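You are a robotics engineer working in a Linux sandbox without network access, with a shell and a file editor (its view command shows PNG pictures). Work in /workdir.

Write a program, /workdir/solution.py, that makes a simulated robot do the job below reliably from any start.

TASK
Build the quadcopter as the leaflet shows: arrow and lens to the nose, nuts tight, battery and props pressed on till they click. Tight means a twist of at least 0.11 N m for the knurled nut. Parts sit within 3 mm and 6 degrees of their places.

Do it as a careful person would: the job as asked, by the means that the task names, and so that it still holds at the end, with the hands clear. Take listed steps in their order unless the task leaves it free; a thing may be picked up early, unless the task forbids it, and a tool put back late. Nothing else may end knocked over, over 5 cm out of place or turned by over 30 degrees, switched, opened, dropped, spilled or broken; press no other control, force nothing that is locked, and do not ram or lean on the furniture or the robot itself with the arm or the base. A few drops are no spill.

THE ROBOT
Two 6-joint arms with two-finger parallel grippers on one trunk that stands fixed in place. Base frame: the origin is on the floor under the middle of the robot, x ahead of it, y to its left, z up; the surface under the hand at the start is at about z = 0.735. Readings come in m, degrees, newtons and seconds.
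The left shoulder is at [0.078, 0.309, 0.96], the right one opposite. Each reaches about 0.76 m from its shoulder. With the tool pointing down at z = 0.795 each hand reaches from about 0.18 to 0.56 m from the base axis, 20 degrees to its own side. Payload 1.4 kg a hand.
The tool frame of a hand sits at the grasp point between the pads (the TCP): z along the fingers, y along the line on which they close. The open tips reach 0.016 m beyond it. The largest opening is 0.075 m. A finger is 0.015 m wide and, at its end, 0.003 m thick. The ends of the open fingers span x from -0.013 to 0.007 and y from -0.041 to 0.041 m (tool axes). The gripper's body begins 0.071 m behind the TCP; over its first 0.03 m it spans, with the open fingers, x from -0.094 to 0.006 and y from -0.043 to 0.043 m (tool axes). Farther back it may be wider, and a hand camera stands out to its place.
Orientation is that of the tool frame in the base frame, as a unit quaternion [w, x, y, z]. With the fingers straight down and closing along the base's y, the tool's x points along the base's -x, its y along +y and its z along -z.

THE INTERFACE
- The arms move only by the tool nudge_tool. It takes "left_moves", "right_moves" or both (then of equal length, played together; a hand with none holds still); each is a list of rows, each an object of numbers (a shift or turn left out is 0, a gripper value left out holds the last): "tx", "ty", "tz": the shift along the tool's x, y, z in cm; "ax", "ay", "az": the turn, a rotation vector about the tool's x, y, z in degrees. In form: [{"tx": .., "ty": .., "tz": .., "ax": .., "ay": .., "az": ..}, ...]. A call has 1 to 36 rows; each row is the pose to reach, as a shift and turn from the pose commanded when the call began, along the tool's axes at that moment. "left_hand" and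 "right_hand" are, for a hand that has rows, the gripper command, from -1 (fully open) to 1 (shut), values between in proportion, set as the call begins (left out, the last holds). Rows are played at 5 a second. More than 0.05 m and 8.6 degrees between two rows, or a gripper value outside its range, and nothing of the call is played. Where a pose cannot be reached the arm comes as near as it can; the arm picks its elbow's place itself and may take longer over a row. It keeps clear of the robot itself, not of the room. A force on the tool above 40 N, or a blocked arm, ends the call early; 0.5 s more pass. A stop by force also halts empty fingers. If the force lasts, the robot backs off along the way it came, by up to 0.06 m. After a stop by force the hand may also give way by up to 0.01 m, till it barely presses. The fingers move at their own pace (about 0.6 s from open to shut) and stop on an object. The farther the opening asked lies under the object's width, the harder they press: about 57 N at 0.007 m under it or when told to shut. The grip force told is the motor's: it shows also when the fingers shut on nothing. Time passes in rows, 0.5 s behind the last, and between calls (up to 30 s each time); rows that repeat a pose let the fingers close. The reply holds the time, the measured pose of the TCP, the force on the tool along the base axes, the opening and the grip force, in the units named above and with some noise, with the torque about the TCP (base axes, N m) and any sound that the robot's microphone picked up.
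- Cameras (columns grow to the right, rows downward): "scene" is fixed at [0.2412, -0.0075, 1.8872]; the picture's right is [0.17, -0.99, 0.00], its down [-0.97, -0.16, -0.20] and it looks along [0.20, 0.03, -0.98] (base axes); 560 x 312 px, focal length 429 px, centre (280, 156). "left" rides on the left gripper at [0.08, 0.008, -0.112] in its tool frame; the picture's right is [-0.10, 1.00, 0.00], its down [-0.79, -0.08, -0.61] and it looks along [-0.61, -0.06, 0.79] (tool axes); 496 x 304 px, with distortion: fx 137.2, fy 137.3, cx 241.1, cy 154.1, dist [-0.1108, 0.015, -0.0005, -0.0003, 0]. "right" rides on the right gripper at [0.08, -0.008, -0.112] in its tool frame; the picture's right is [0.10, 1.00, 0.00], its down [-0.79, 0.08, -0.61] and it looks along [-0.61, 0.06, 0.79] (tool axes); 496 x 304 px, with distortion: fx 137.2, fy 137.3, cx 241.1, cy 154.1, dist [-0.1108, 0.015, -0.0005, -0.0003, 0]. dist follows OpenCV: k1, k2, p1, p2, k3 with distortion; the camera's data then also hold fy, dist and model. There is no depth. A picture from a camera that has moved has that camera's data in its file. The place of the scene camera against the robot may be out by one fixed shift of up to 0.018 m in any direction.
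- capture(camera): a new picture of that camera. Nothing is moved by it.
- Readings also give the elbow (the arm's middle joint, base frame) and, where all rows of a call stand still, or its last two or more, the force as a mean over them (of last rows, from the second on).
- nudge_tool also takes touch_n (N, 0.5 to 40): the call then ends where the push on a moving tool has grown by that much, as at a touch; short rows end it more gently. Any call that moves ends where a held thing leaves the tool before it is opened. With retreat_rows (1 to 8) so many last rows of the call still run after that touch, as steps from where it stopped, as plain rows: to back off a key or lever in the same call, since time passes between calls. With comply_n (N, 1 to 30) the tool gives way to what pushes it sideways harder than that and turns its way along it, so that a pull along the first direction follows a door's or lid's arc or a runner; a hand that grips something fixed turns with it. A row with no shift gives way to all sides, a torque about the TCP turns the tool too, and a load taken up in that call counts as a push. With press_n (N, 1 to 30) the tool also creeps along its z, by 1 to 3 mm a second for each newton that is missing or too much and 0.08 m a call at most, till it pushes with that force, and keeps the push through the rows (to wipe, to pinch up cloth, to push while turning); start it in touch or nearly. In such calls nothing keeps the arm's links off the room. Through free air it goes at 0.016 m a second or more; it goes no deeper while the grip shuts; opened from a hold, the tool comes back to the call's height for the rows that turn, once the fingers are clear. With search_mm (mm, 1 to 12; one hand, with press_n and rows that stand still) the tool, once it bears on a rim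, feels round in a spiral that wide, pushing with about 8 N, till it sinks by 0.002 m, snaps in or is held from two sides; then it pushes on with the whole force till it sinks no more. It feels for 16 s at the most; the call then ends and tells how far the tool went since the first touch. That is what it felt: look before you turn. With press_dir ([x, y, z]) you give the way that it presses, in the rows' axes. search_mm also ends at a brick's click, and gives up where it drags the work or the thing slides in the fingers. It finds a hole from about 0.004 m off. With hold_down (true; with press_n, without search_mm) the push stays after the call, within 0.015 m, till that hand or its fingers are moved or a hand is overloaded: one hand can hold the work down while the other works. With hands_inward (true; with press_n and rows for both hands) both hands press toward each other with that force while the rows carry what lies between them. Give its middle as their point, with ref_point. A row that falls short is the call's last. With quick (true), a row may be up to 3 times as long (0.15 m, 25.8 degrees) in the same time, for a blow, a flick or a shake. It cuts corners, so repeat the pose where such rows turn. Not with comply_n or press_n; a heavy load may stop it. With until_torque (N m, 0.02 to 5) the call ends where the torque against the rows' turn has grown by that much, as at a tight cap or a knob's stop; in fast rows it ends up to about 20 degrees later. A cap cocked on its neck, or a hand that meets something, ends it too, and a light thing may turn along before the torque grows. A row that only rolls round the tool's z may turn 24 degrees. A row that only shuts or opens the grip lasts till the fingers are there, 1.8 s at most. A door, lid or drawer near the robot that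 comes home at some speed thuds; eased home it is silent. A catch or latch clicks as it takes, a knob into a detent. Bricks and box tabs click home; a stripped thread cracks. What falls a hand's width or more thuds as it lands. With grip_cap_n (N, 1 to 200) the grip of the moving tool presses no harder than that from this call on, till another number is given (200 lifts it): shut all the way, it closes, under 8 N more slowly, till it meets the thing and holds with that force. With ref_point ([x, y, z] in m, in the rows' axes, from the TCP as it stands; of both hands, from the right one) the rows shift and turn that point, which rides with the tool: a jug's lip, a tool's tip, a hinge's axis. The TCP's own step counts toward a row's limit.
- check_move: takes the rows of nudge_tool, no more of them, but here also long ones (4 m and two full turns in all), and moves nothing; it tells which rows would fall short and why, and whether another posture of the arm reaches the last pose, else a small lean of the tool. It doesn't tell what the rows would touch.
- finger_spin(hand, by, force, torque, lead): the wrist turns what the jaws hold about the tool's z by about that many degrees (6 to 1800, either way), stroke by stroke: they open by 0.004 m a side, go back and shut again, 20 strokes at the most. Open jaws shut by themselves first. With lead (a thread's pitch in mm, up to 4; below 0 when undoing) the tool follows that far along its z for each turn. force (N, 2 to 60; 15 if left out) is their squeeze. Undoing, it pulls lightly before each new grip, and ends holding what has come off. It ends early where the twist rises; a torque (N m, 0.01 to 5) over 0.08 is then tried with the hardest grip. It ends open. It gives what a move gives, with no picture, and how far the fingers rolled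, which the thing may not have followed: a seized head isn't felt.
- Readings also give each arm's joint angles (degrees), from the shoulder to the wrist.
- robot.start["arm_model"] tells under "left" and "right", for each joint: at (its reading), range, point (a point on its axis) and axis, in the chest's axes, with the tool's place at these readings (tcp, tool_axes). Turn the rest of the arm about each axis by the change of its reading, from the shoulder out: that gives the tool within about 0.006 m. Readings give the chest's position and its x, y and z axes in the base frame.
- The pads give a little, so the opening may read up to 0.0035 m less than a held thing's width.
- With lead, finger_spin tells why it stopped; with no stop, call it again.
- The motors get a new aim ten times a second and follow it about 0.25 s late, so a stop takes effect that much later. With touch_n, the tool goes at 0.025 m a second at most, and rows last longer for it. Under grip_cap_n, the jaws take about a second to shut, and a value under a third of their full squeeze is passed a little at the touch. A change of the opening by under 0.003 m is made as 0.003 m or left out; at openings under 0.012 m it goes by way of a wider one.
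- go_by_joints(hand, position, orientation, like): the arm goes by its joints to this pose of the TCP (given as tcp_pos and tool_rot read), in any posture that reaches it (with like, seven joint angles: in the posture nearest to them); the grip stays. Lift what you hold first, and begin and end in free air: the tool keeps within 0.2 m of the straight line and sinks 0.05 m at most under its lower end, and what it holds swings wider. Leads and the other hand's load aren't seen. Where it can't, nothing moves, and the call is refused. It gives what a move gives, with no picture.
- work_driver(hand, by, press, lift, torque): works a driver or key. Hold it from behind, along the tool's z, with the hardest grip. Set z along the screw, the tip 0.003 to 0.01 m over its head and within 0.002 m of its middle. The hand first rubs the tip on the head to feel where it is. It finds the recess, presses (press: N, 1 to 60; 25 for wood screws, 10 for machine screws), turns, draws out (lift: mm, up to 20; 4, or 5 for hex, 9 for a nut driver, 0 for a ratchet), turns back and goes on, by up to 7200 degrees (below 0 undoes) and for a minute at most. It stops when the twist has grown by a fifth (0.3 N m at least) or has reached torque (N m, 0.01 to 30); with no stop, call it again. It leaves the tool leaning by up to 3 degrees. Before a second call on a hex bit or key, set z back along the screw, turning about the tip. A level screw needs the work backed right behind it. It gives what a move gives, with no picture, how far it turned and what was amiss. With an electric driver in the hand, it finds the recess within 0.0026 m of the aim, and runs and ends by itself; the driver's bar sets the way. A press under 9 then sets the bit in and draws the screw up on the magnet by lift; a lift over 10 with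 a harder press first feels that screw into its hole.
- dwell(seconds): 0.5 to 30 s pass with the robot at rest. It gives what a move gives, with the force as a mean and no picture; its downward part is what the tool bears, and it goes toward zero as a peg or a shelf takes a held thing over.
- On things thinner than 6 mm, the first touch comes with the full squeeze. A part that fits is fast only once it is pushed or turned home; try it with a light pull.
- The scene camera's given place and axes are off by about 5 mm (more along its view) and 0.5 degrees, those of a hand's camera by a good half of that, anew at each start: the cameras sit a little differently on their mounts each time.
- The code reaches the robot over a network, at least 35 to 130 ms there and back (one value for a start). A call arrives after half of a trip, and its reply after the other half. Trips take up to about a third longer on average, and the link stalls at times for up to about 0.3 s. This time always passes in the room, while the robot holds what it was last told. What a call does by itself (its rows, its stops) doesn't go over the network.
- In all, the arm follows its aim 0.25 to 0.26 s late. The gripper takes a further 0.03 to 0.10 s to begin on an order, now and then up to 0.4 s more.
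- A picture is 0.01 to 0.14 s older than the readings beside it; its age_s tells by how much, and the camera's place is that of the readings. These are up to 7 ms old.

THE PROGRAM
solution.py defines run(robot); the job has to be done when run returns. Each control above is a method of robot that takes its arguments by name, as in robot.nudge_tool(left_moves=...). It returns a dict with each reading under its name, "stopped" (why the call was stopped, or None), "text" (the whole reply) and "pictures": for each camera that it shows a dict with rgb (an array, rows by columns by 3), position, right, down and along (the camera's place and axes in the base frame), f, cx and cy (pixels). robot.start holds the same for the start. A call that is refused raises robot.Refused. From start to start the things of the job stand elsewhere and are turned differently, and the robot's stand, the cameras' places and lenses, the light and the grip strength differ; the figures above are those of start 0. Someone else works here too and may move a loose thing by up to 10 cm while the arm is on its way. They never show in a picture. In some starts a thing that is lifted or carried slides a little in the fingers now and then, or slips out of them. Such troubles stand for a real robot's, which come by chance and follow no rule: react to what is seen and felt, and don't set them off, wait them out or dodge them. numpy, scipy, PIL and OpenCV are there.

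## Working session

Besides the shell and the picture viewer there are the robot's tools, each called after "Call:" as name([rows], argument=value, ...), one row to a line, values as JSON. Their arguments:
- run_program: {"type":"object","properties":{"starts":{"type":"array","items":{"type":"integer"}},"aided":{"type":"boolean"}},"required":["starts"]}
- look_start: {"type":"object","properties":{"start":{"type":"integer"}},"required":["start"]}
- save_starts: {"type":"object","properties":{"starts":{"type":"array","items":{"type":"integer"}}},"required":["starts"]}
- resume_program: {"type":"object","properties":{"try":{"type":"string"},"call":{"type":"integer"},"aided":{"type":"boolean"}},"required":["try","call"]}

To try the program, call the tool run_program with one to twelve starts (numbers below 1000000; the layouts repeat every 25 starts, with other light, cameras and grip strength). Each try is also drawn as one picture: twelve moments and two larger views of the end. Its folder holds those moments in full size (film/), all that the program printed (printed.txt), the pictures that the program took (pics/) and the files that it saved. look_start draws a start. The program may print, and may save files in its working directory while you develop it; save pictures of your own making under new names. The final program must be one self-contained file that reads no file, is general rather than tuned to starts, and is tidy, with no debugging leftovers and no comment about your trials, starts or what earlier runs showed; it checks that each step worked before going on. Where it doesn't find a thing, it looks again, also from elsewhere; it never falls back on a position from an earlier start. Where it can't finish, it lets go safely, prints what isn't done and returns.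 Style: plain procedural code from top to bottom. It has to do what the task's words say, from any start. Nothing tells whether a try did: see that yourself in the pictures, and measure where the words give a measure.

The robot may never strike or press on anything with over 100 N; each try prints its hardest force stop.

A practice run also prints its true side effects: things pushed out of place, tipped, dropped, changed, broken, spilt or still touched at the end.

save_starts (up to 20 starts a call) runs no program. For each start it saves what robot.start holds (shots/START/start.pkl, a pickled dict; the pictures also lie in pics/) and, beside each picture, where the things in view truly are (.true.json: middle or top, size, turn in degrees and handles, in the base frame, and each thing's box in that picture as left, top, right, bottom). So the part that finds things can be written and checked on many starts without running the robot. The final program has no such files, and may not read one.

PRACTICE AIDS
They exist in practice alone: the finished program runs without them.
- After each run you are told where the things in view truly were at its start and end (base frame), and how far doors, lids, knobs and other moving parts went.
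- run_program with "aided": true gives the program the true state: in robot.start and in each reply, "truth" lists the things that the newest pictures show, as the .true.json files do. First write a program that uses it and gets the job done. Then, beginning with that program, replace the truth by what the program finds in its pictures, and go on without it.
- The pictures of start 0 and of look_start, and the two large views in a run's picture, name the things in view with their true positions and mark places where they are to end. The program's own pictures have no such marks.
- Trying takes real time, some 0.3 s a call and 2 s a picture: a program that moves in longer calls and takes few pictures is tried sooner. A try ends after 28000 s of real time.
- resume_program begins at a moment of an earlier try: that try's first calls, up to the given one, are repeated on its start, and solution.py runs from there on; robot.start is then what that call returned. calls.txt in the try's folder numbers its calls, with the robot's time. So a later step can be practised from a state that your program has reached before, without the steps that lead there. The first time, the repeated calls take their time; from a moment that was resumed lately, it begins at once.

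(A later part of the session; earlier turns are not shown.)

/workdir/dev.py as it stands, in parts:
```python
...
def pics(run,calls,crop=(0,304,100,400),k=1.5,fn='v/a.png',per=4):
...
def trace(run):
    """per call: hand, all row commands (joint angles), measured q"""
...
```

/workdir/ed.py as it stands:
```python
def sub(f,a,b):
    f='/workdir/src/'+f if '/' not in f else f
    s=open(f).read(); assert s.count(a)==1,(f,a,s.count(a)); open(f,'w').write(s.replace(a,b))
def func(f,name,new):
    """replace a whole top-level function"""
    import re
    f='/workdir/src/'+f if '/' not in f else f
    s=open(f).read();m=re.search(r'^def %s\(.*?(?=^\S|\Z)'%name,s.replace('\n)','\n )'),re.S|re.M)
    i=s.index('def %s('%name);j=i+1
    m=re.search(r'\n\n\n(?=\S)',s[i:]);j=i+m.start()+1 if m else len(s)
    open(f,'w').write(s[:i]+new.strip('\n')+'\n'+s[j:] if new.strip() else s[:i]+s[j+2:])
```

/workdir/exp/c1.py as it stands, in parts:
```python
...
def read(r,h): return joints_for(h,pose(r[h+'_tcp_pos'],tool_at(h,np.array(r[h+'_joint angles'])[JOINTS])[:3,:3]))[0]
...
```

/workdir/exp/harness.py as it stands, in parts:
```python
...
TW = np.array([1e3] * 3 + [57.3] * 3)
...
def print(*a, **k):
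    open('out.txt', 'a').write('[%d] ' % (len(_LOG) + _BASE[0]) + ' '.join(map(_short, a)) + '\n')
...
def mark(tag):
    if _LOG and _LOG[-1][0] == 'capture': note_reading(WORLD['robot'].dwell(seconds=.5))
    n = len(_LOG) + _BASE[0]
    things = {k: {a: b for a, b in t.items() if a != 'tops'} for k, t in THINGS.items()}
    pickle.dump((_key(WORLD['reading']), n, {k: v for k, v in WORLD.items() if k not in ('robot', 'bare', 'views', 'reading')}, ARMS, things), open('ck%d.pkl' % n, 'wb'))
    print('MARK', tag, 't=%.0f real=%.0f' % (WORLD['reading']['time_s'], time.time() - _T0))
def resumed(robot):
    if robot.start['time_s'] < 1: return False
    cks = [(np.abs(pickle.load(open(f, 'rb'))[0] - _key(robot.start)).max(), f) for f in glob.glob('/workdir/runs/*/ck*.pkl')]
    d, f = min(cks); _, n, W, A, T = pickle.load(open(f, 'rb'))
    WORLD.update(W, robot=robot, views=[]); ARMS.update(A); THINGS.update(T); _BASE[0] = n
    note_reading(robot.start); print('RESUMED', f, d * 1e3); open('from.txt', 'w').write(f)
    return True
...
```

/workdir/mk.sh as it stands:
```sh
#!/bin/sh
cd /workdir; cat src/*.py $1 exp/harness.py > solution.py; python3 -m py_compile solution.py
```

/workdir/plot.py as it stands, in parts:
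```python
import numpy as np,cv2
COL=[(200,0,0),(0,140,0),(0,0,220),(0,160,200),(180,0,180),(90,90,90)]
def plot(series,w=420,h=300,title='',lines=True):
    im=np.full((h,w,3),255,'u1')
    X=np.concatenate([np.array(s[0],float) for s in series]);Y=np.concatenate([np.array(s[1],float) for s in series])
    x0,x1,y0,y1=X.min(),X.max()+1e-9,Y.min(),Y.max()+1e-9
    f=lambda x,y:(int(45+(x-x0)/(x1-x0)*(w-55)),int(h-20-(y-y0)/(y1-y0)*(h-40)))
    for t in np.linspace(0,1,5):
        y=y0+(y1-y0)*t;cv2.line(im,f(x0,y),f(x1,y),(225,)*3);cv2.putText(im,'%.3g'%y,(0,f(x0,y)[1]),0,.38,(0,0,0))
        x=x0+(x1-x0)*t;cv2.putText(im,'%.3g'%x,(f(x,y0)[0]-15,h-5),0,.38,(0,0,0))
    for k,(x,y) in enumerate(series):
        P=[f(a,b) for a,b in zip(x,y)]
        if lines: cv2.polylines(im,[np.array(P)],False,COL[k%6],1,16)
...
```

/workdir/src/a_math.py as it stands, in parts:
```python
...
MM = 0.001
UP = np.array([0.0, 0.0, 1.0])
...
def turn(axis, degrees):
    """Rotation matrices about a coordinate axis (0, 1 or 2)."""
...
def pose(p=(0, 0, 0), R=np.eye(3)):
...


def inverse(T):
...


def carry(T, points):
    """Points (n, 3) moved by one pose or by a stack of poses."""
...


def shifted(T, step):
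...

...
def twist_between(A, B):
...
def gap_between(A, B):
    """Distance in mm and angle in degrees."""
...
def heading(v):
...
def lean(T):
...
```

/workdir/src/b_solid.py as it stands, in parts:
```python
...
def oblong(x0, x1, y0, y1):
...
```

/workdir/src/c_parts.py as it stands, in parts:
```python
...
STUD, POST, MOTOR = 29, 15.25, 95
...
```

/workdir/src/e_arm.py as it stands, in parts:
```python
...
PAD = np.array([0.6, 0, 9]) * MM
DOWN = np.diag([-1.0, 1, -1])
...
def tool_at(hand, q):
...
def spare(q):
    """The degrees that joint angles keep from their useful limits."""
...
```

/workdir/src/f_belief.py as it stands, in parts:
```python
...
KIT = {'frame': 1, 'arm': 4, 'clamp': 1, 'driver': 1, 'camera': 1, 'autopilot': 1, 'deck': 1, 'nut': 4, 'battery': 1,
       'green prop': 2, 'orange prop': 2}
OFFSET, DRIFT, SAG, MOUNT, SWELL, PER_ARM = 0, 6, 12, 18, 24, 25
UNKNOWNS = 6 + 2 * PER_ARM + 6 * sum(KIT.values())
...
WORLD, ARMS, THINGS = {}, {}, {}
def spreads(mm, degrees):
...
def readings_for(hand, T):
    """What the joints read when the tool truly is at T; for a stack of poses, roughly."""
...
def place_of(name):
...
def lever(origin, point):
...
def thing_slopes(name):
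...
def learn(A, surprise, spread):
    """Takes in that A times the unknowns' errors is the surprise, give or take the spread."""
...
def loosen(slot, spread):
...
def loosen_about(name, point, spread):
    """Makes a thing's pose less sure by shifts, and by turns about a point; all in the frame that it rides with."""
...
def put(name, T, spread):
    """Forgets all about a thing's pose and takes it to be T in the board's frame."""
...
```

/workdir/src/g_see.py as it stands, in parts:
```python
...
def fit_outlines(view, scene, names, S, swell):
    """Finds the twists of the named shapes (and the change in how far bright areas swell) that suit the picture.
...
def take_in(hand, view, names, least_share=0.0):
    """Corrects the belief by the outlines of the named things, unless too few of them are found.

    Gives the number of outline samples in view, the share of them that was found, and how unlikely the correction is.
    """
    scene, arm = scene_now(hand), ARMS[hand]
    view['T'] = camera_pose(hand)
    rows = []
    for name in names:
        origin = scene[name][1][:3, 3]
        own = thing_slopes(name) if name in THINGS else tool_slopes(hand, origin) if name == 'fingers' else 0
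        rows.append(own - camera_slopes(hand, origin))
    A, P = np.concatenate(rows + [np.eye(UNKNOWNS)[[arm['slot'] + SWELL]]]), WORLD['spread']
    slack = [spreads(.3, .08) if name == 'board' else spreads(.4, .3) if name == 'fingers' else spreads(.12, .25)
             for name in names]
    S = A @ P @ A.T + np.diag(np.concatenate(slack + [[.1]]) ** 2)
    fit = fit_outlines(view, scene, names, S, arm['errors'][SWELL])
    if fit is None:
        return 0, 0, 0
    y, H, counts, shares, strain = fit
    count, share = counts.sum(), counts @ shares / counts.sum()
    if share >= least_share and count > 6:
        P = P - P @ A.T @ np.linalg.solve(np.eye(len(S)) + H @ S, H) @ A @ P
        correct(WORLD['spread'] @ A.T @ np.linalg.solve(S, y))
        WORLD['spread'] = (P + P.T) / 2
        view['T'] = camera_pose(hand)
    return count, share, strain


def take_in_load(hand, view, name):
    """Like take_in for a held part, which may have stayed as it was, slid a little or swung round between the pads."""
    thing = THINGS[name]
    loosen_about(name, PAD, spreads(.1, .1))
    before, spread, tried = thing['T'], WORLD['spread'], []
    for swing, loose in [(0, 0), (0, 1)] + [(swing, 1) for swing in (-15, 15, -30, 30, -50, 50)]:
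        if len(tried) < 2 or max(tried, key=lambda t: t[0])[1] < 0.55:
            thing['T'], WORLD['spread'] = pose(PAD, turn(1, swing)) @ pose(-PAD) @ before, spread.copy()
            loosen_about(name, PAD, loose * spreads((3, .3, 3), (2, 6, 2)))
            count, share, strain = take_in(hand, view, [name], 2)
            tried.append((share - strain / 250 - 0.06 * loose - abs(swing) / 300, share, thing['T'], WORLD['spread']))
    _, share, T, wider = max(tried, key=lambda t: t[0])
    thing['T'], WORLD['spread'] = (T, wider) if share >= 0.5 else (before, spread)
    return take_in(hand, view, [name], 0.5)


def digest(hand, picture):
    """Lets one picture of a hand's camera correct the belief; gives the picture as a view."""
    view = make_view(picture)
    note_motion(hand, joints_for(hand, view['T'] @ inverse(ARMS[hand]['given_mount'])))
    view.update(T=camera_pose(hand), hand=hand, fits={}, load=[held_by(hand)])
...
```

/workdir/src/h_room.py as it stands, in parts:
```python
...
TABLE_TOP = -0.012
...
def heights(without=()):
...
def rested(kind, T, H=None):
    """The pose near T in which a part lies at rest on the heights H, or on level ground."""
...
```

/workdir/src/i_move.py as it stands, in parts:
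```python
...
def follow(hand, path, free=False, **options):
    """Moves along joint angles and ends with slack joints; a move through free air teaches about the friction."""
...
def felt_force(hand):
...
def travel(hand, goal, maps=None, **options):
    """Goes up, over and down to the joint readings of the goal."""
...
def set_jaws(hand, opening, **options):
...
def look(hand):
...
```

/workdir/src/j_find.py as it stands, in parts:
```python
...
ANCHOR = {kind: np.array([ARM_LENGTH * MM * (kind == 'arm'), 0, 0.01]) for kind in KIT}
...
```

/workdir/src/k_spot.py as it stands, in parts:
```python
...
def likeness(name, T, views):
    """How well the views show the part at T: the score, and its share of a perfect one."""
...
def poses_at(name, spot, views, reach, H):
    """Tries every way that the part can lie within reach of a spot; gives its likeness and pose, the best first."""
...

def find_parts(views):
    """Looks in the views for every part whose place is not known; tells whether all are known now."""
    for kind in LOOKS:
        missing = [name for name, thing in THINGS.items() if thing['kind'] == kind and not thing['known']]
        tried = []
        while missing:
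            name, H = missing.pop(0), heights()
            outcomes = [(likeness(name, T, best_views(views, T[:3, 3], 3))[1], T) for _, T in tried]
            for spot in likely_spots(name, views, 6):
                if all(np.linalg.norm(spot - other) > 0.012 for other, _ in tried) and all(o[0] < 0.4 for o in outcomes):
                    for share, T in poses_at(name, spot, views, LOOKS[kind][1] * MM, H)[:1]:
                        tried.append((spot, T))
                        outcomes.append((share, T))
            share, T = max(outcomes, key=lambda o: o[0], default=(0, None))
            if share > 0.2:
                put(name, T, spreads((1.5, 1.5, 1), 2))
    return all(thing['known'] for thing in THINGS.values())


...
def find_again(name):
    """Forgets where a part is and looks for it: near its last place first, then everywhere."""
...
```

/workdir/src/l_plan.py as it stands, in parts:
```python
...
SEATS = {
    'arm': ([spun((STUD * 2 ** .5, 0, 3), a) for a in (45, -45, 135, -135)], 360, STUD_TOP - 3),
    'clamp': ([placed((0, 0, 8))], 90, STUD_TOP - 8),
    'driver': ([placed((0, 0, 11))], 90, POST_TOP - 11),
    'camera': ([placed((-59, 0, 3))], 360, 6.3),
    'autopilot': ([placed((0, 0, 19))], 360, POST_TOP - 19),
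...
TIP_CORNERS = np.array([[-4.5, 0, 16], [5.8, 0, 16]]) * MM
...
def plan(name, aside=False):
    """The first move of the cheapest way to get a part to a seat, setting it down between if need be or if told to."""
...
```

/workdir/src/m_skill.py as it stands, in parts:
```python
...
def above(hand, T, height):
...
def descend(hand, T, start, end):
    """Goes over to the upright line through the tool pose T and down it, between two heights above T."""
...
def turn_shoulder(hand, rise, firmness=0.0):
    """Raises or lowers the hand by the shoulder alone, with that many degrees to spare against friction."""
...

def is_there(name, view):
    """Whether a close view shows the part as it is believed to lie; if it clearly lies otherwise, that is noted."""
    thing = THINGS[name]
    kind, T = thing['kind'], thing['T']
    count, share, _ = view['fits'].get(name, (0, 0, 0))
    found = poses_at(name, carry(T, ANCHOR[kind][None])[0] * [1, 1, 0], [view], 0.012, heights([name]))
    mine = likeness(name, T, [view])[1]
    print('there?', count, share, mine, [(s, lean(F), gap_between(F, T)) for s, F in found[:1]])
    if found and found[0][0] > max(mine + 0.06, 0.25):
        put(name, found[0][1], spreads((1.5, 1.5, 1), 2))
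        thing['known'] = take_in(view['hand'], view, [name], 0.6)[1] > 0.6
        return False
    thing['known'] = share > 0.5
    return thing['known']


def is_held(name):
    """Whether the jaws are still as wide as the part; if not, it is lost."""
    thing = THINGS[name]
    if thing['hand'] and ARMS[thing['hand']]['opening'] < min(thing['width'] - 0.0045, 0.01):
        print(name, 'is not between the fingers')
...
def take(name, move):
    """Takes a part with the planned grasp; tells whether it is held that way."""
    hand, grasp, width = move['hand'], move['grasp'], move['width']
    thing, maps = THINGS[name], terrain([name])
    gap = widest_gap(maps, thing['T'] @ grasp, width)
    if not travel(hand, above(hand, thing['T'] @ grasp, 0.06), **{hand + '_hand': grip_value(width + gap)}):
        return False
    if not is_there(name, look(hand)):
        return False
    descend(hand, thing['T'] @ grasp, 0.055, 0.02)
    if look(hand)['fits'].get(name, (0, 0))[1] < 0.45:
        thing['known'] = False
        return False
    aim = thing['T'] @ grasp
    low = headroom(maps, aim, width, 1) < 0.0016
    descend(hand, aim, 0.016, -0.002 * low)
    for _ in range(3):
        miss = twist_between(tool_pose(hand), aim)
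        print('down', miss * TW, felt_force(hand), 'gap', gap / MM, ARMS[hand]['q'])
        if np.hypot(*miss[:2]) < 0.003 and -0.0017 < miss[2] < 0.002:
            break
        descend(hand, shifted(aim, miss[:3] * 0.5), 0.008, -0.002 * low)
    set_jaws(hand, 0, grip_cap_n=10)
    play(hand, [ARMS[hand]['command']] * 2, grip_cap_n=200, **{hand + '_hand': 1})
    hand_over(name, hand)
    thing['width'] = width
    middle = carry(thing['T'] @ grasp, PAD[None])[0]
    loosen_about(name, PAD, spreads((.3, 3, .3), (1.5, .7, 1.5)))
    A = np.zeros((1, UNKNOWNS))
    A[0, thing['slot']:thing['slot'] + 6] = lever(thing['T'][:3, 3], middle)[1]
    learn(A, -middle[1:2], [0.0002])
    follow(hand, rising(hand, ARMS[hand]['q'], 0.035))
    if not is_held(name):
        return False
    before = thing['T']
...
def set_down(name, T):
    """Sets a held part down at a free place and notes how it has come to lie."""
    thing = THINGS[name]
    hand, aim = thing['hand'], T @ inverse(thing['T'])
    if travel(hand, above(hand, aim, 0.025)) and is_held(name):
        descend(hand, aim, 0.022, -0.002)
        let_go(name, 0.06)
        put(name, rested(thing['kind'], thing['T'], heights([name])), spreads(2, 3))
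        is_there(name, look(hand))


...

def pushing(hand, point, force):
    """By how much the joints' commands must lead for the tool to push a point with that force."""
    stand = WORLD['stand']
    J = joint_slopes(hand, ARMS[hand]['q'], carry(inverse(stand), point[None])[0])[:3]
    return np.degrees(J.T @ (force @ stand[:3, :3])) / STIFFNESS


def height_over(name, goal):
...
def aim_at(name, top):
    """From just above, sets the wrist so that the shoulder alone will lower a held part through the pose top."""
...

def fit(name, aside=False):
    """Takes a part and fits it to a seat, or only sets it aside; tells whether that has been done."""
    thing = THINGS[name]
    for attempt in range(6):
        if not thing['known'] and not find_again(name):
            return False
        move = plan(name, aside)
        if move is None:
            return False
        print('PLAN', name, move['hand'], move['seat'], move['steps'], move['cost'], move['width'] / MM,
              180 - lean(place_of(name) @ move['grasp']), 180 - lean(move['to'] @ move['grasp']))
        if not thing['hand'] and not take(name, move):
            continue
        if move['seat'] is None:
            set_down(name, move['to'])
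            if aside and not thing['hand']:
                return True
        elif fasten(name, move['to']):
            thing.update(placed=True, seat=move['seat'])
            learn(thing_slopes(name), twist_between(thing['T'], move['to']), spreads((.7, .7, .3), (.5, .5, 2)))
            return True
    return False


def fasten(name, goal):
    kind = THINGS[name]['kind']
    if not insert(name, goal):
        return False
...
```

Call:
run_program(starts=[47,28,31])

```text
start 47: the program ran to its end; ended at 647 s after 311 calls; force stops 0; side effects: none; picture: runs/018_start47/film.png
truly, at the start (base frame, m): motor arm middle [0.301, 0.562, 0.759], turned -115.0 degrees; motor arm middle [0.367, 0.405, 0.762], turned 90.0 degrees; motor arm middle [0.429, 0.405, 0.762], turned 90.0 degrees; motor arm middle [0.468, 0.533, 0.762], turned -28.0 degrees; arm clamp plate middle [0.335, 0.28, 0.757], turned -90.0 degrees; motor driver board middle [0.31, 0.125, 0.751], turned 101.0 degrees; autopilot board middle [0.535, 0.313, 0.754], turned 105.0 degrees; nose camera middle [0.551, 0.447, 0.758], turned -21.0 degrees; top deck middle [0.542, -0.13, 0.766], turned -90.0 degrees; knurled nut middle [0.399, -0.361, 0.753], turned 174.0 degrees; knurled nut middle [0.272, -0.116, 0.753], turned -145.0 degrees; knurled nut middle [0.251, 0.126, 0.741], turned 110.0 degrees; clip-in battery middle [0.54, -0.226, 0.761], turned -180.0 degrees; orange push-on prop middle [0.291, -0.355, 0.754], turned -111.0 degrees; green push-on prop middle [0.357, -0.193, 0.754], turned 92.0 degrees; orange push-on prop middle [0.401, -0.201, 0.754], turned 84.0 degrees
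truly, at the end (base frame, m): motor arm middle [0.532, 0.136, 0.765], turned 45.0 degrees; motor arm middle [0.532, 0.024, 0.765], turned -45.0 degrees; motor arm middle [0.418, 0.136, 0.765], turned 135.0 degrees; motor arm middle [0.418, 0.023, 0.765], turned -136.0 degrees; arm clamp plate middle [0.475, 0.08, 0.756], turned -90.0 degrees; motor driver board middle [0.475, 0.079, 0.762], turned 90.0 degrees; autopilot board middle [0.475, 0.08, 0.77], turned -90.0 degrees; nose camera middle [0.412, 0.08, 0.761], turned -90.0 degrees; top deck middle [0.463, 0.079, 0.777], turned -90.0 degrees; knurled nut middle [0.408, -0.097, 0.753], turned -8.0 degrees; knurled nut middle [0.251, 0.126, 0.741], turned 110.0 degrees; clip-in battery middle [0.54, -0.226, 0.761], turned -180.0 degrees; orange push-on prop middle [0.291, -0.355, 0.754], turned -111.0 degrees; green push-on prop middle [0.357, -0.193, 0.754], turned 92.0 degrees; orange push-on prop middle [0.401, -0.201, 0.754], turned 84.0 degrees; green push-on prop middle [0.325, -0.062, 0.754], turned 139.0 degrees

start 28: the program ran to its end; ended at 585 s after 244 calls; force stops 0; side effects: none; picture: runs/018_start28/film.png
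truly, at the start (base frame, m): motor arm middle [0.373, 0.47, 0.762], turned -96.0 degrees; motor arm middle [0.458, 0.55, 0.762], turned -82.0 degrees; motor arm middle [0.529, 0.405, 0.762], turned 90.0 degrees; motor arm middle [0.622, 0.536, 0.761], turned 169.0 degrees; arm clamp plate middle [0.435, 0.28, 0.757], turned -90.0 degrees; motor driver board middle [0.485, 0.19, 0.753], turned 149.0 degrees; autopilot board middle [0.605, 0.289, 0.756], turned 118.0 degrees; nose camera middle [0.591, 0.459, 0.758], turned 74.0 degrees; top deck middle [0.593, -0.105, 0.766], turned 168.0 degrees; knurled nut middle [0.449, -0.368, 0.753], turned -106.0 degrees; knurled nut middle [0.439, -0.093, 0.753], turned -116.0 degrees; clip-in battery middle [0.613, -0.238, 0.761], turned 152.0 degrees; orange push-on prop middle [0.4, -0.275, 0.757], turned -90.0 degrees; green push-on prop middle [0.497, -0.297, 0.754], turned 83.0 degrees; orange push-on prop middle [0.538, -0.275, 0.757], turned -90.0 degrees; green push-on prop middle [0.43, 0.003, 0.754], turned -41.0 degrees
truly, at the end (base frame, m): motor arm middle [0.399, 0.135, 0.762], turned -105.0 degrees; motor arm middle [0.519, 0.023, 0.765], turned -135.0 degrees; motor arm middle [0.632, 0.024, 0.765], turned -44.0 degrees; motor arm middle [0.518, 0.137, 0.765], turned 135.0 degrees; arm clamp plate middle [0.435, 0.28, 0.757], turned -90.0 degrees; motor driver board middle [0.447, 0.399, 0.751], turned 48.0 degrees; autopilot board middle [0.605, 0.289, 0.756], turned 118.0 degrees; nose camera middle [0.591, 0.459, 0.758], turned 74.0 degrees; top deck middle [0.593, -0.105, 0.766], turned 168.0 degrees; knurled nut middle [0.449, -0.368, 0.753], turned -106.0 degrees; knurled nut middle [0.446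, 0.108, 0.753], turned -72.0 degrees; knurled nut middle [0.439, -0.093, 0.753], turned -115.0 degrees; knurled nut middle [0.56, -0.017, 0.753], turned -123.0 degrees; clip-in battery middle [0.613, -0.238, 0.761], turned 152.0 degrees; orange push-on prop middle [0.4, -0.275, 0.757], turned -90.0 degrees; green push-on prop middle [0.497, -0.296, 0.754], turned 83.0 degrees

start 31: the program ran to its end; ended at 1420 s after 664 calls; force stops 0; side effects: qd camera is still touched; picture: runs/018_start31/film.png
truly, at the start (base frame, m): motor arm middle [0.384, 0.252, 0.762], turned 84.0 degrees; motor arm middle [0.405, 0.36, 0.762], turned 3.0 degrees; motor arm middle [0.47, 0.26, 0.762], turned -106.0 degrees; motor arm middle [0.686, 0.309, 0.762], turned -167.0 degrees; arm clamp plate middle [0.385, 0.13, 0.757], turned -90.0 degrees; motor driver board middle [0.323, 0.052, 0.751], turned 160.0 degrees; autopilot board middle [0.541, 0.109, 0.754], turned 17.0 degrees; nose camera middle [0.595, 0.18, 0.758], turned -81.0 degrees; top deck middle [0.549, -0.296, 0.766], turned 88.0 degrees; knurled nut middle [0.459, -0.231, 0.753], turned -76.0 degrees; knurled nut middle [0.368, -0.339, 0.753], turned -3.0 degrees; knurled nut middle [0.391, 0.023, 0.753], turned -117.0 degrees; knurled nut middle [0.314, -0.023, 0.753], turned 93.0 degrees; clip-in battery middle [0.579, -0.492, 0.761], turned 69.0 degrees; orange push-on prop middle [0.336, -0.467, 0.754], turned -54.0 degrees; green push-on prop middle [0.45, -0.484, 0.754], turned 100.0 degrees
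truly, at the end (base frame, m): motor arm middle [0.581, -0.013, 0.765], turned 46.0 degrees; motor arm middle [0.469, -0.127, 0.765], turned -135.0 degrees; motor arm middle [0.582, -0.127, 0.765], turned -45.0 degrees; motor arm middle [0.468, -0.014, 0.765], turned 135.0 degrees; arm clamp plate middle [0.525, -0.07, 0.756], turned -89.0 degrees; motor driver board middle [0.525, -0.07, 0.762], turned 91.0 degrees; autopilot board middle [0.541, 0.109, 0.754], turned 17.0 degrees; nose camera middle [0.468, -0.07, 0.769], turned -89.0 degrees; top deck middle [0.549, -0.296, 0.766], turned 88.0 degrees; knurled nut middle [0.459, -0.231, 0.753], turned -76.0 degrees; knurled nut middle [0.368, -0.339, 0.753], turned -3.0 degrees; knurled nut middle [0.391, 0.023, 0.753], turned -117.0 degrees; knurled nut middle [0.314, -0.023, 0.753], turned 93.0 degrees; clip-in battery middle [0.579, -0.492, 0.761], turned 69.0 degrees; orange push-on prop middle [0.336, -0.467, 0.754], turned -54.0 degrees; green push-on prop middle [0.45, -0.484, 0.754], turned 101.0 degrees
```

```bash
cd /workdir; grep -h "MARK\|RESULT\|FAILED\|PLAN\|dipped\|seated\|cut short\|not " runs/018_start47/out.txt | cut -c1-120
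```

```text
[39] MARK aside green prop 2 t=90 real=83
[39] PLAN green prop 2 right None 2 4.2 20.0 7.7 9.0
[55] RESULT True
[56] MARK arm 1 t=129 real=127
[56] PLAN arm 1 left 3 1 1.4 16.0 4.8 5.0
[72]   dipped (-1.4 0.97 -6.1 1.0 0.02 -0.27) (-0.30 0.49 -0.90)
[79] seated? 91 0.74 (-1.0 0.31 -0.07 -0.60 -0.94 -0.35)
[80] MARK arm 2 t=178 real=183
[80] PLAN arm 2 left 2 1 1.3 16.0 5.0 5.0
[97]   dipped (-1.7 0.43 -7.1 1.4 0.42 -0.25) (-1.6 0.46 -0.82)
[104] seated? 130 0.66 (-0.38 -0.50 0.30 1.3 -0.11 -0.07)
[105] MARK arm 3 t=227 real=245
[105] PLAN arm 3 left 1 1 1.5 16.0 30 30
[121]   dipped (-0.36 0.52 -7.1 -0.51 0.99 -0.29) (0.09 1.2 -1.2)
[128] seated? 81 0.83 (1.4 -1.0 -0.43 0.95 -0.63 -0.14)
[129] MARK arm 4 t=277 real=324
[129] PLAN arm 4 left 0 1 2.0 16.0 17.3 10.0
[132] cut short: stopped in row 3 (left hand): the arm was blocked; the commanded pose is now the measured one
[146]   dipped (-0.88 0.65 -5.6 0.61 0.64 -0.00) (-0.38 -0.11 -1.0)
[153] seated? 112 0.77 (0.19 -0.68 0.23 0.66 -0.51 -0.57)
[154] MARK clamp t=325 real=393
[154] PLAN clamp left 0 1 1.3 46 14.8 15.0
[170]   dipped (0.37 -0.44 1.6 -0.71 1.7 -0.00) (-0.34 0.49 2.2)
[171]   dipped (-0.06 -1.1 1.4 -0.66 1.8 -0.10) (0.72 1.2 3.5)
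[178]   dipped (-1.2 0.56 -8.0 -0.88 2.7 0.09) (1.8 -0.65 0.13)
[185] seated? 120 0.97 (-0.20 -0.37 1.6 -0.15 0.74 -0.14)
[186] MARK driver t=390 real=511
[186] PLAN driver left 0 1 1.4 44 20 20.0
[195] PLAN driver left 0 1 1.7 44 20 20
[202]   dipped (-1.5 0.28 -6.1 1.0 0.52 0.05) (-0.20 0.70 -1.2)
[206] seated? 125 0.50 (-0.58 -0.68 0.58 -0.04 -0.21 -0.44)
[207] MARK camera t=430 real=578
[207] PLAN camera left 0 1 1.4 20.0 20 20.0
[222]   dipped (-0.25 -0.86 -6.0 0.71 -0.09 -0.35) (-0.52 0.29 0.69)
[225] seated? 43 0.91 (-0.59 0.62 0.78 -0.03 -0.12 -0.26)
[226] MARK autopilot t=470 real=642
[226] PLAN autopilot left 0 1 1.8 41 7.1 10.0
[244]   dipped (-0.16 0.64 -6.2 -0.21 0.50 -0.05) (-1.0 0.57 -0.31)
[248] seated? 120 0.81 (-0.89 -0.22 0.08 -0.64 -0.15 -0.21)
[249] MARK deck t=518 real=717
[249] PLAN deck right 0 1 1.8 44 41 40
[266]   dipped (0.76 0.61 1.3 -0.37 -0.26 0.03) (-1.4 0.16 0.58)
[267]   dipped (0.97 0.74 1.0 -0.49 -0.26 0.19) (-1.7 -1.6 2.8)
[276]   dipped (0.14 -0.44 0.28 -0.65 -0.00 0.30) (-1.5 -1.5 1.3)
[277]   dipped (0.21 -0.38 -0.00 -0.73 0.06 0.30) (-2.1 -1.1 2.1)
[286]   dipped (1.7 1.7 1.3 -0.15 0.00 0.15) (-1.0 -0.33 0.58)
[287]   dipped (2.7 2.2 0.73 -0.20 -0.13 0.18) (-3.1 -1.5 1.2)
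[297]   dipped (1.2 -0.80 0.67 -0.83 0.62 0.21) (-1.8 -2.5 0.27)
[298]   dipped (1.3 -1.0 0.61 -1.0 0.75 0.28) (-2.5 -3.1 1.6)
[305]   dipped (-1.4 -1.8 -9.9 -1.5 2.2 0.08) (0.00 -0.30 0.20)
[310] seated? 229 0.54 (0.41 -0.49 -0.57 -0.35 -0.11 -0.31)
[311] MARK nuts t=647 real=1008
```

```bash
cd /workdir; tail -14 runs/018_start28/out.txt | cut -c1-160; echo; grep -n "MARK\|PLAN" runs/018_start31/out.txt | cut -c1-100 | tail -22; grep -A22 "MARK camera" runs/018_start31/out.txt | cut -c1-160
```

```text
[213] lifted (147 0.94 0.60) (0.15 -0.35 0.26 0.51 0.18 0.68) 14.9 (0.92 0.79)
[218] there? 134 0.91 0.72 ((0.73 0.10 (1.3 0.90)))
[218] PLAN arm 4 left 0 1 3.9 16.0 36 35
[220] there? 128 0.51 0.10 ((0.28 5.7 (158 117)))
[224] PLAN arm 4 left 0 1 3.9 16.0 35 35
[226] there? 128 0.52 0.10 ((0.29 5.9 (158 117)))
[230] PLAN arm 4 left 0 1 3.9 16.0 35 35
[232] there? 130 0.53 0.10 ((0.28 6.5 (163 123)))
[236] PLAN arm 4 left 0 1 4.1 16.0 30 30
[238] there? 134 0.57 0.12 ((0.29 0.22 (179 146)))
[242] PLAN arm 4 left 0 1 3.9 16.0 35 35
[244] there? 129 0.53 0.12 ((0.28 6.1 (158 117)))
[244] FAILED arm 4
[244] real 627 s cpu 55 s

14:[69] MARK arm 1 t=164 real=166
15:[69] PLAN arm 1 left 2 1 1.9 16.0 45 45
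28:[98] MARK arm 2 t=224 real=228
29:[98] PLAN arm 2 right 0 1 1.9 16.0 45 45
45:[136] MARK arm 3 t=305 real=333
46:[136] PLAN arm 3 left None 2 2.3 16.0 5.4 5.0
51:[151] PLAN arm 3 right 3 1 1.2 16.0 14.8 15.0
64:[174] MARK arm 4 t=385 real=454
65:[174] PLAN arm 4 left 1 1 3.1 16.0 46 45
67:[177] PLAN arm 4 left None 2 3.3 16.0 1.7 0.00
72:[191] PLAN arm 4 right 1 1 2.1 16.0 41 40
84:[216] MARK clamp t=486 real=596
85:[216] PLAN clamp right 0 1 1.7 46 20 20.0
101:[247] MARK driver t=546 real=711
102:[247] PLAN driver right 0 1 1.4 44 25 25
113:[271] MARK camera t=593 real=786
114:[271] PLAN camera left 0 1 1.6 20.0 32 35
152:[342] PLAN camera left 0 1 2.0 20.0 36 33
186:[407] PLAN camera left 0 1 1.9 20.0 33 37
220:[478] PLAN camera left 0 1 1.9 20.0 35 36
254:[544] PLAN camera left 0 1 1.9 20.0 35 36
288:[604] PLAN camera left 0 1 1.9 20.0 36 36
[271] MARK camera t=593 real=786
[271] PLAN camera left 0 1 1.6 20.0 32 35
[274] there? 56 0.84 0.60 ((0.60 0.44 (0.92 2.8)))
[277] down (-0.76 1.4 -1.9 0.19 0.44 0.02) (-1.1 0.20 0.28) gap 16.0 (14.5 54 76 18.2 102 23)
[278] down (0.02 -0.53 -0.52 0.03 0.29 0.20) (0.21 1.3 -0.60) gap 16.0 (14.3 54 76 18.0 102 22)
[282] lifted (57 0.89 2.6) (-1.7 0.24 -0.50 -0.50 -0.80 0.35) 19.1 (0.88 0.88)
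[284] over (62 0.83 1.0) (909 0.78 5.8) (-4.9 -1.7 24 0.16 0.25 -0.78) (47 53 70 31 113 44)
[286]  seen (62 0.73 0.55) (870 0.75 4.1) (0.59 -0.15 -0.90 0.54 0.50 -0.02) (-1.7 -0.19 5.2 -0.56 0.40 -0.15)
[289]   tuned 3 (0.12 0.44 0.02) (2.4 -2.1 9.1 -0.79 -0.72 0.07)
[290]   dipped (0.55 0.17 0.82 -0.13 -0.10 0.09) (-0.92 1.8 1.1)
[291]   dipped (0.87 0.25 0.51 -0.21 -0.17 0.18) (-1.2 0.60 2.7)
[293]  seen (65 0.68 2.2) (894 0.74 6.4) (0.32 -0.11 -3.3 0.63 -3.8 0.03) (0.21 -0.81 6.7 -0.88 -4.3 -0.19)
[297]   tuned 4 (0.29 0.29 0.09) (1.9 -1.6 7.8 -1.3 -4.6 -0.08)
[298]   dipped (0.57 -0.51 3.1 -0.92 -4.3 -0.08) (-2.0 1.8 1.9)
[299]   dipped (0.57 -0.71 2.8 -0.92 -4.3 -0.08) (-1.4 0.10 3.9)
[301]  seen (64 0.65 0.35) (892 0.73 3.2) (0.18 -0.05 0.09 0.26 0.57 -0.24) (1.6 -2.4 6.2 -1.6 -4.1 -0.15)
[305]   tuned 4 (0.20 0.13 0.01) (1.8 -2.2 7.2 -1.2 -4.3 -0.04)
[306]   dipped (1.3 -0.21 3.0 -0.97 -4.1 -0.04) (-0.73 -0.70 1.7)
[307]   dipped (1.6 0.02 2.7 -0.90 -4.1 0.06) (-0.86 0.30 3.3)
[309]  seen (65 0.68 0.41) (902 0.74 2.6) (0.16 -0.04 0.02 0.14 0.41 -0.11) (3.0 -1.6 7.2 -1.5 -4.1 0.08)
[311]   tuned 2 (0.23 0.07 0.05) (1.8 -1.9 8.0 -1.8 -3.9 -0.06)
[312]   dipped (1.4 -1.4 2.8 -1.4 -3.6 -0.06) (-1.4 0.60 1.7)
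[313]   dipped (2.1 -0.79 2.4 -1.4 -3.7 -0.02) (-2.5 1.9 1.7)
```

```bash
cd /workdir; cat > t2.py <<'E'
exec(open("dev.py").read())
pics('018_start28',[218,220,222],crop=(0,240,120,380),k=1.8,per=3,fn='v/b.png');a=cv2.imread('v/b.png')
pics('018_start31',[276,282,286,293],crop=(100,190,195,290),k=3.7,per=4,fn='v/b.png');b=cv2.imread('v/b.png')
w=min(a.shape[1],b.shape[1]);cv2.imwrite('v/a.png',np.vstack([a[:,:w],b[:,:w]]))
t=trace('018_start47')
for i in range(129,137):
    if i in t: h,C,q,rep=t[i];print(i,h,len(C),C[0],C[-1],q,tool_at(h,q)[:3,3],rep[h+'_wrist_force'],rep['stopped'])
E
python3 t2.py; sed -n '/MARK arm 4/,/lifted/p' runs/018_start47/out.txt | cut -c1-150;  sed -n '/MARK arm 4/,/lifted/p' runs/018_start28/out.txt | cut -c1-150
```

```text
130 left 29 [ 28.03  47.51  70.28  33.73  80.91 -18.07] [-51.98  55.31  64.99  77.05  82.04   8.64] [-52.11  54.27  64.81  77.62  82.4    8.69] [0.31 0.57 0.83] [0.6, 0.8, 0.6] None
132 left 11 [-51.42  57.6   65.7   76.06  82.47   8.58] [-51.7   59.3   66.92  71.69  82.47   8.58] [-51.83  55.2   66.08  76.32  82.51   8.67] [0.31 0.57 0.82] [-0.2, -0.5, -0.2] stopped in row 3 (left hand): the arm was blocked; the commanded pose is now the measured one
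135 left 9 [-51.58  58.33  66.81  73.4   82.99   8.62] [-51.61  61.6   67.15  69.26  82.71   8.56] [-51.53  62.18  67.27  69.06  82.91   8.58] [0.31 0.57 0.76] [0.2, 0.5, -0.3] None
136 left 6 [-51.61  61.6   67.15  69.26  82.71   8.56] [-51.61  61.6   67.15  69.26  82.71   8.56] [-51.48  62.25  67.14  69.2   82.89   8.62] [0.31 0.57 0.76] [0.2, 1.2, -0.2] None
[129] MARK arm 4 t=277 real=324
[129] PLAN arm 4 left 0 1 2.0 16.0 17.3 10.0
[131] there? 123 0.94 0.67 ((0.68 8.1 (0.08 0.71)))
[132] cut short: stopped in row 3 (left hand): the arm was blocked; the commanded pose is now the measured one
[135] down (0.17 0.14 1.8 -0.06 -0.19 0.20) (0.19 0.50 -0.30) gap 16.0 (-52 62 67 69 83 8.6)
[139] lifted (144 0.82 1.6) (0.98 0.32 -0.29 -0.10 0.69 -0.50) 15.2 (2.5 0.85)
[203] MARK arm 4 t=465 real=517
[203] PLAN arm 4 left None 2 5.1 16.0 0.23 0.00
[206] there? 137 0.95 0.73 ((0.73 0.44 (0.68 0.45)))
[209] down (0.01 -0.77 -0.30 -0.16 0.20 0.07) (-1.0 -0.79 1.1) gap 16.0 (-35 40 102 38 92 41)
[213] lifted (147 0.94 0.60) (0.15 -0.35 0.26 0.51 0.18 0.68) 14.9 (0.92 0.79)
```

View /workdir/v/a.png

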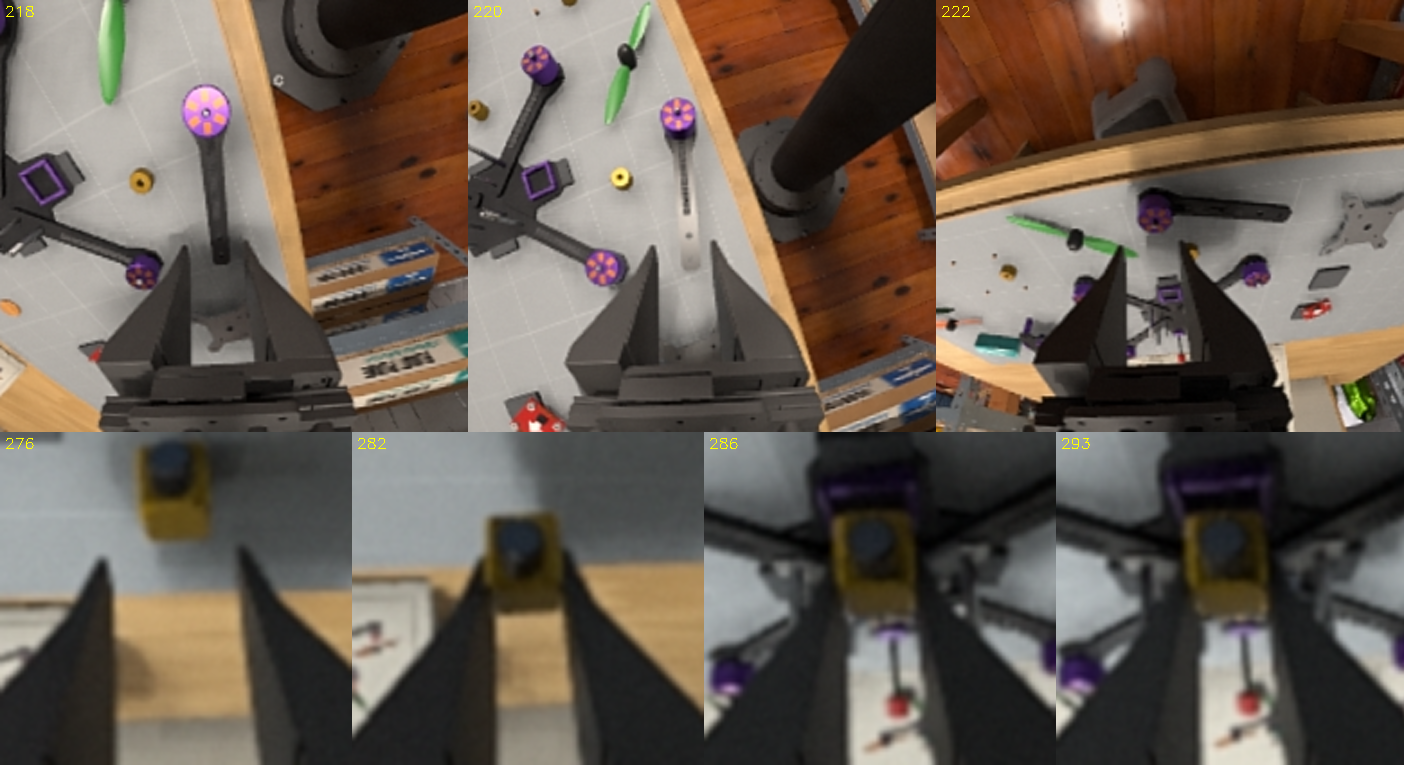

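```bash
cd /workdir; python3 - <<'E'
from ed import *
func('g_see.py','take_in_load','''
def take_in_load(hand, view, name):
    """Like take_in for a held part: it counts as having stayed as it was unless a slid or swung pose suits far better."""
    thing = THINGS[name]
    before, spread = thing['T'], WORLD['spread']
    stayed, tried = take_in(hand, view, [name], 2), []
    for swing in (0, -15, 15, -30, 30, -50, 50):
        if max([stayed[1] - 0.1] + [t[0] for t in tried]) < 0.6:
            thing['T'], WORLD['spread'] = pose(PAD, turn(1, swing)) @ pose(-PAD) @ before, spread.copy()
            loosen_about(name, PAD, spreads((3, .3, 3), (1.5, 6, 1.5)))
            share, strain = take_in(hand, view, [name], 2)[1:]
            tried.append((share - strain / 200 - abs(swing) / 300, thing['T'], WORLD['spread']))
    merit, T, wider = max(tried, key=lambda t: t[0], default=(0, None, None))
    if merit > max(stayed[1] + 0.2, 0.5):
        print(name, 'has slid in the fingers')
        thing['T'], WORLD['spread'] = T, wider
        return take_in(hand, view, [name], 0.5)
    thing['T'], WORLD['spread'] = before, spread
    return take_in(hand, view, [name], 0.5) if thing.pop('just taken', False) else stayed
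''')
sub('g_see.py','''    A, P = np.concatenate(rows + [np.eye(UNKNOWNS)[[arm['slot'] + SWELL]]]), WORLD['spread']
''','''    A, P = np.concatenate(rows + [np.eye(UNKNOWNS)[[arm['slot'] + SWELL]]]), WORLD['spread']
''')
sub('g_see.py','''    fit = fit_outlines(view, scene, names, S, arm['errors'][SWELL])
''','''    for i, (shape, T) in enumerate(scene[name] for name in names):
        depth_doubt = (T[:3, 3] - view['T'][:3, 3]) * 0.2 * MM / shape['radius']
        S[6 * i:6 * i + 3, 6 * i:6 * i + 3] += np.outer(depth_doubt, depth_doubt)
    fit = fit_outlines(view, scene, names, S, arm['errors'][SWELL])
''')
sub('k_spot.py','''def find_parts(views):''','''def note_lying(name, T):
    """Takes a loose part to be at T; one that stands on level ground is known to touch it all round."""
    put(name, T, spreads(1, 2))
    rest = rested(THINGS[name]['kind'], T, heights([name]))
    if lean(rest) < 0.2 and lean(T) < 5 and min(abs(rest[2, 3]), abs(rest[2, 3] - TABLE_TOP)) < 0.0003:
        learn(thing_slopes(name)[2:5], twist_between(T, rest)[2:5], spreads(.15, .25)[2:5])


def find_parts(views):''')
sub('k_spot.py','''                put(name, T, spreads((1.5, 1.5, 1), 2))''','''                note_lying(name, T)''')
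func('m_skill.py','is_there','''
def is_there(name, view):
    """Whether a close view shows the part as it is believed to lie; if it clearly lies otherwise, that is noted.

    Glare can hide much of a part, so less is asked of the view each time that the part had to be found again.
    """
    thing = THINGS[name]
    kind, T = thing['kind'], thing['T']
    count, share, _ = view['fits'].get(name, (0, 0, 0))
    found = poses_at(name, carry(T, ANCHOR[kind][None])[0] * [1, 1, 0], [view], 0.012, heights([name]))
    mine = likeness(name, T, [view])[1]
    print('there?', count, share, mine, [(s, lean(F), gap_between(F, T)) for s, F in found[:1]])
    if found and found[0][0] > max(mine + 0.06, 0.35):
        note_lying(name, found[0][1])
        thing['known'] = take_in(view['hand'], view, [name], 0.6)[1] > 0.6
        return False
    thing['known'] = share > 0.5 - 0.12 * thing.get('doubted', 0)
    thing['doubted'] = 0 if thing['known'] else thing.get('doubted', 0) + 1
    return thing['known']
''')
sub('m_skill.py','''    if not is_there(name, look(hand)):
        return False
    descend(hand, thing['T'] @ grasp, 0.055, 0.02)
    if look(hand)['fits'].get(name, (0, 0))[1] < 0.45:
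        thing['known'] = False
        return False
''','''    view = look(hand)
    if not is_there(name, view):
        return False
    descend(hand, thing['T'] @ grasp, 0.055, 0.02)
    if look(hand)['fits'][name][1] < 0.55 * view['fits'][name][1]:
        thing['known'] = False
        return False
''')
sub('m_skill.py','''    thing['width'] = width
''','''    thing.update({'width': width, 'just taken': True})
''')
sub('m_skill.py','''        put(name, rested(thing['kind'], thing['T'], heights([name])), spreads(2, 3))
        is_there''','''        note_lying(name, rested(thing['kind'], thing['T'], heights([name])))
        loosen(thing['slot'], spreads((1.5, 1.5, 0), (0, 0, 3)))
        is_there''')
func('m_skill.py','insert','''
def note_blocked(name, top):
    """A held part that cannot be lowered lies with its lowest corner on what it should enter."""
    T, (x, y) = place_of(name), FEET[THINGS[name]['kind']]
    corner = min(carry(T, np.array([(*p, 0) for p in oblong(-x, x, -y, y)]) * MM), key=lambda p: p[2])
    if abs(top[2, 3] - corner[2]) < 0.004:
        learn((lever(T[:3, 3], corner) @ thing_slopes(name))[2:3], [top[2, 3] - corner[2]], [0.0007])


def hover_over(name, top):
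    """Brings a held part to just above the pose top, with a look on the way; tells whether it is still held."""
    hand = THINGS[name]['hand']
    if travel(hand, above(hand, top @ inverse(THINGS[name]['T']), 0.025)) and is_held(name):
        fits = look(hand)['fits']
        print('over', fits[name], fits['board'], twist_between(top, place_of(name)) * TW, ARMS[hand]['q'])
        descend(hand, top @ inverse(THINGS[name]['T']), 0.022, 0.006)
        return is_held(name)
    return False


def insert(name, goal):
    """Brings a held part over its seat and into it, trying round about if need be; tells whether it has entered."""
    hand, top = THINGS[name]['hand'], shifted(goal, SEATS[THINGS[name]['kind']][2] * MM * UP)
    if not hover_over(name, top):
        return False
    for offset in TRIES:
        view = look(hand)
        print(' seen', view['fits'][name], view['fits']['board'], offset)
        aim_at(name, shifted(top, turn(2, heading(top[:3, 3] - view['T'][:3, 3]))[:, :2] @ offset))
        for firmness in (0.3, 0.8):
            turn_shoulder(hand, -height_over(name, top) - 0.005, firmness)
            print('  dipped', twist_between(top, place_of(name)) * TW, felt_force(hand))
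            if not is_held(name) or height_over(name, top) < -0.003:
                return is_held(name)
        note_blocked(name, top)
        turn_shoulder(hand, 0.005 - height_over(name, top), 0.1)
    return False
''')
sub('m_skill.py','''def pushing(''','''# Where to try, in turn: along the camera's view, which is the least sure way, and across it.
TRIES = np.array([(0, 0), (-1.1, 0), (1.1, 0), (0, 0), (-.6, 1), (-.6, -1), (-2.3, 0), (2.3, 0), (.8, 1), (.8, -1)]) * MM
# Half the length and width of what first bears on the studs or the cradle (mm).
FEET = {**dict.fromkeys(KIT, (0, 0)), 'clamp': (STUD, STUD), 'deck': (STUD, STUD), 'driver': (POST, POST),
        'autopilot': (POST, POST), 'camera': (10, 10), 'battery': (14, 16)}


def pushing(''')
func('m_skill.py','fit','''
def fit(name, aside=False):
    """Takes a part and fits it to a seat, or only sets it aside; tells whether that has been done."""
    thing, anew = THINGS[name], False
    for attempt in range(10):
        if not thing['known'] and not find_again(name):
            return False
        move = plan(name, aside or anew and bool(thing['hand']))
        if move is None:
            return False
        print('PLAN', name, move['hand'], move['seat'], move['steps'], move['cost'], move['width'] / MM,
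              180 - lean(place_of(name) @ move['grasp']), 180 - lean(move['to'] @ move['grasp']))
        anew = False
        if not thing['hand'] and not take(name, move):
            continue
        if move['seat'] is None:
            set_down(name, move['to'])
            if aside and not thing['hand']:
                return True
        elif fasten(name, move['to']):
            thing.update(placed=True, seat=move['seat'])
            learn(thing_slopes(name)[:5], twist_between(thing['T'], move['to'])[:5], spreads((.7, .7, .3), .5)[:5])
            return True
        else:
            anew = True
    return False
''')
E
cat > exp/n1.py <<'E'
def nut_grasp(tilt,z=7.5):
    R=turn(1,-tilt)@DOWN;p=-R@PAD;tips=carry(pose(p,R),TIP_CORNERS)
    p[2]+=max(0,-.0055-tips[:,2].min())
    return shifted(pose(p,R),z*MM*UP)
def run(robot):
    resumed(robot)
    name=min((n for n in THINGS if n.startswith('nut')),key=lambda n:np.linalg.norm(THINGS[n]['T'][:2,3]-[-.07,-.17]))
    thing=THINGS[name]
    for i in range(5):
        move=plan(name);print('PLAN',name,move['hand'],move['seat'],move['steps'],180-lean(move['to']@move['grasp']))
        if not take(name,move):
            if not thing['known']: find_again(name)
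            continue
        if move['seat'] is not None: break
        set_down(name,move['to'])
    hand=move['hand'];goal=move['to'];top=shifted(goal,.0095*UP)
    hover_over(name,top);look(hand);mark('hover')
    for k in range(3):
        aim_at(name,top)
        for f in (.3,.8):
            turn_shoulder(hand,-height_over(name,top)-.005,f);print('dipped',twist_between(top,place_of(name))*TW,felt_force(hand))
        v=look(hand)
        if k<2: turn_shoulder(hand,.005-height_over(name,top),.1)
    mark('dipped')
    def truth():
        v=robot.capture(camera=hand)
        return [(t['centre'],t['yaw'],t['tilt']) for t in v.get('truth',[]) if 'nut' in t['name'] and t['centre'][2]>.78]
    def swing(T0,a0,a1,dz=0):
        return [readings_for(hand,shifted(goal@pose(R=turn(2,a))@T0,dz*UP)) for a in np.linspace(a0,a1,2+int(abs(a1-a0)/7))[1:]]
    G=inverse(thing['T']);h=height_over(name,goal)
    a=np.arange(-200,200,5.);q=readings_for(hand,shifted(goal@pose(R=turn(2,a))@G,h*UP));ok=spare(q)>5
    i=j=40
    while i>0 and ok[i-1]: i-=1
    while j<79 and ok[j+1]: j+=1
    lo,hi=a[i],a[j];print('range',lo,hi,truth())
    at=0;total=0
    for k in range(16):
        follow(hand,[ARMS[hand]['q']]*3+swing(G,at,lo,h-.003),**{hand+'_hand':1},grip_cap_n=15);total+=at-lo
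        r=WORLD['reading'];h=height_over(name,goal);e=twist_between(goal@pose(R=turn(2,lo)),place_of(name))*TW
        print('stroke',k,total,e,felt_force(hand),r[hand+'_ft_torque'],ARMS[hand]['opening']/MM,truth())
        if not is_held(name): break
        set_jaws(hand,.024)
        follow(hand,swing(G,lo,hi,h));at=hi
    mark('end')
E
./mk.sh exp/n1.py; python3 -c "
import json,glob;print(open(glob.glob('/workdir/shots/0/**/*.true.json',recursive=True)[0]).read()[:500])"
```

```text
{"time_s": 0.0, "things": [{"name": "motor arm", "centre": [0.498, 0.465, 0.746], "size": [0.136, 0.029, 0.031], "yaw": 176.0, "tilt": 91, "foot_top_z": [0.727, 0.765], "box": [111, 97, 137, 144]}, {"name": "motor arm", "centre": [0.372, 0.361, 0.762], "size": [0.136, 0.029, 0.031], "yaw": -71.0, "tilt": 0, "foot_top_z": [0.747, 0.778], "box": [123, 160, 175, 177]}, {"name": "motor arm", "centre": [0.479, 0.305, 0.762], "size": [0.136, 0.029, 0.031], "yaw": 90.0, "tilt": 0, "foot_top_z": [0.747,
```

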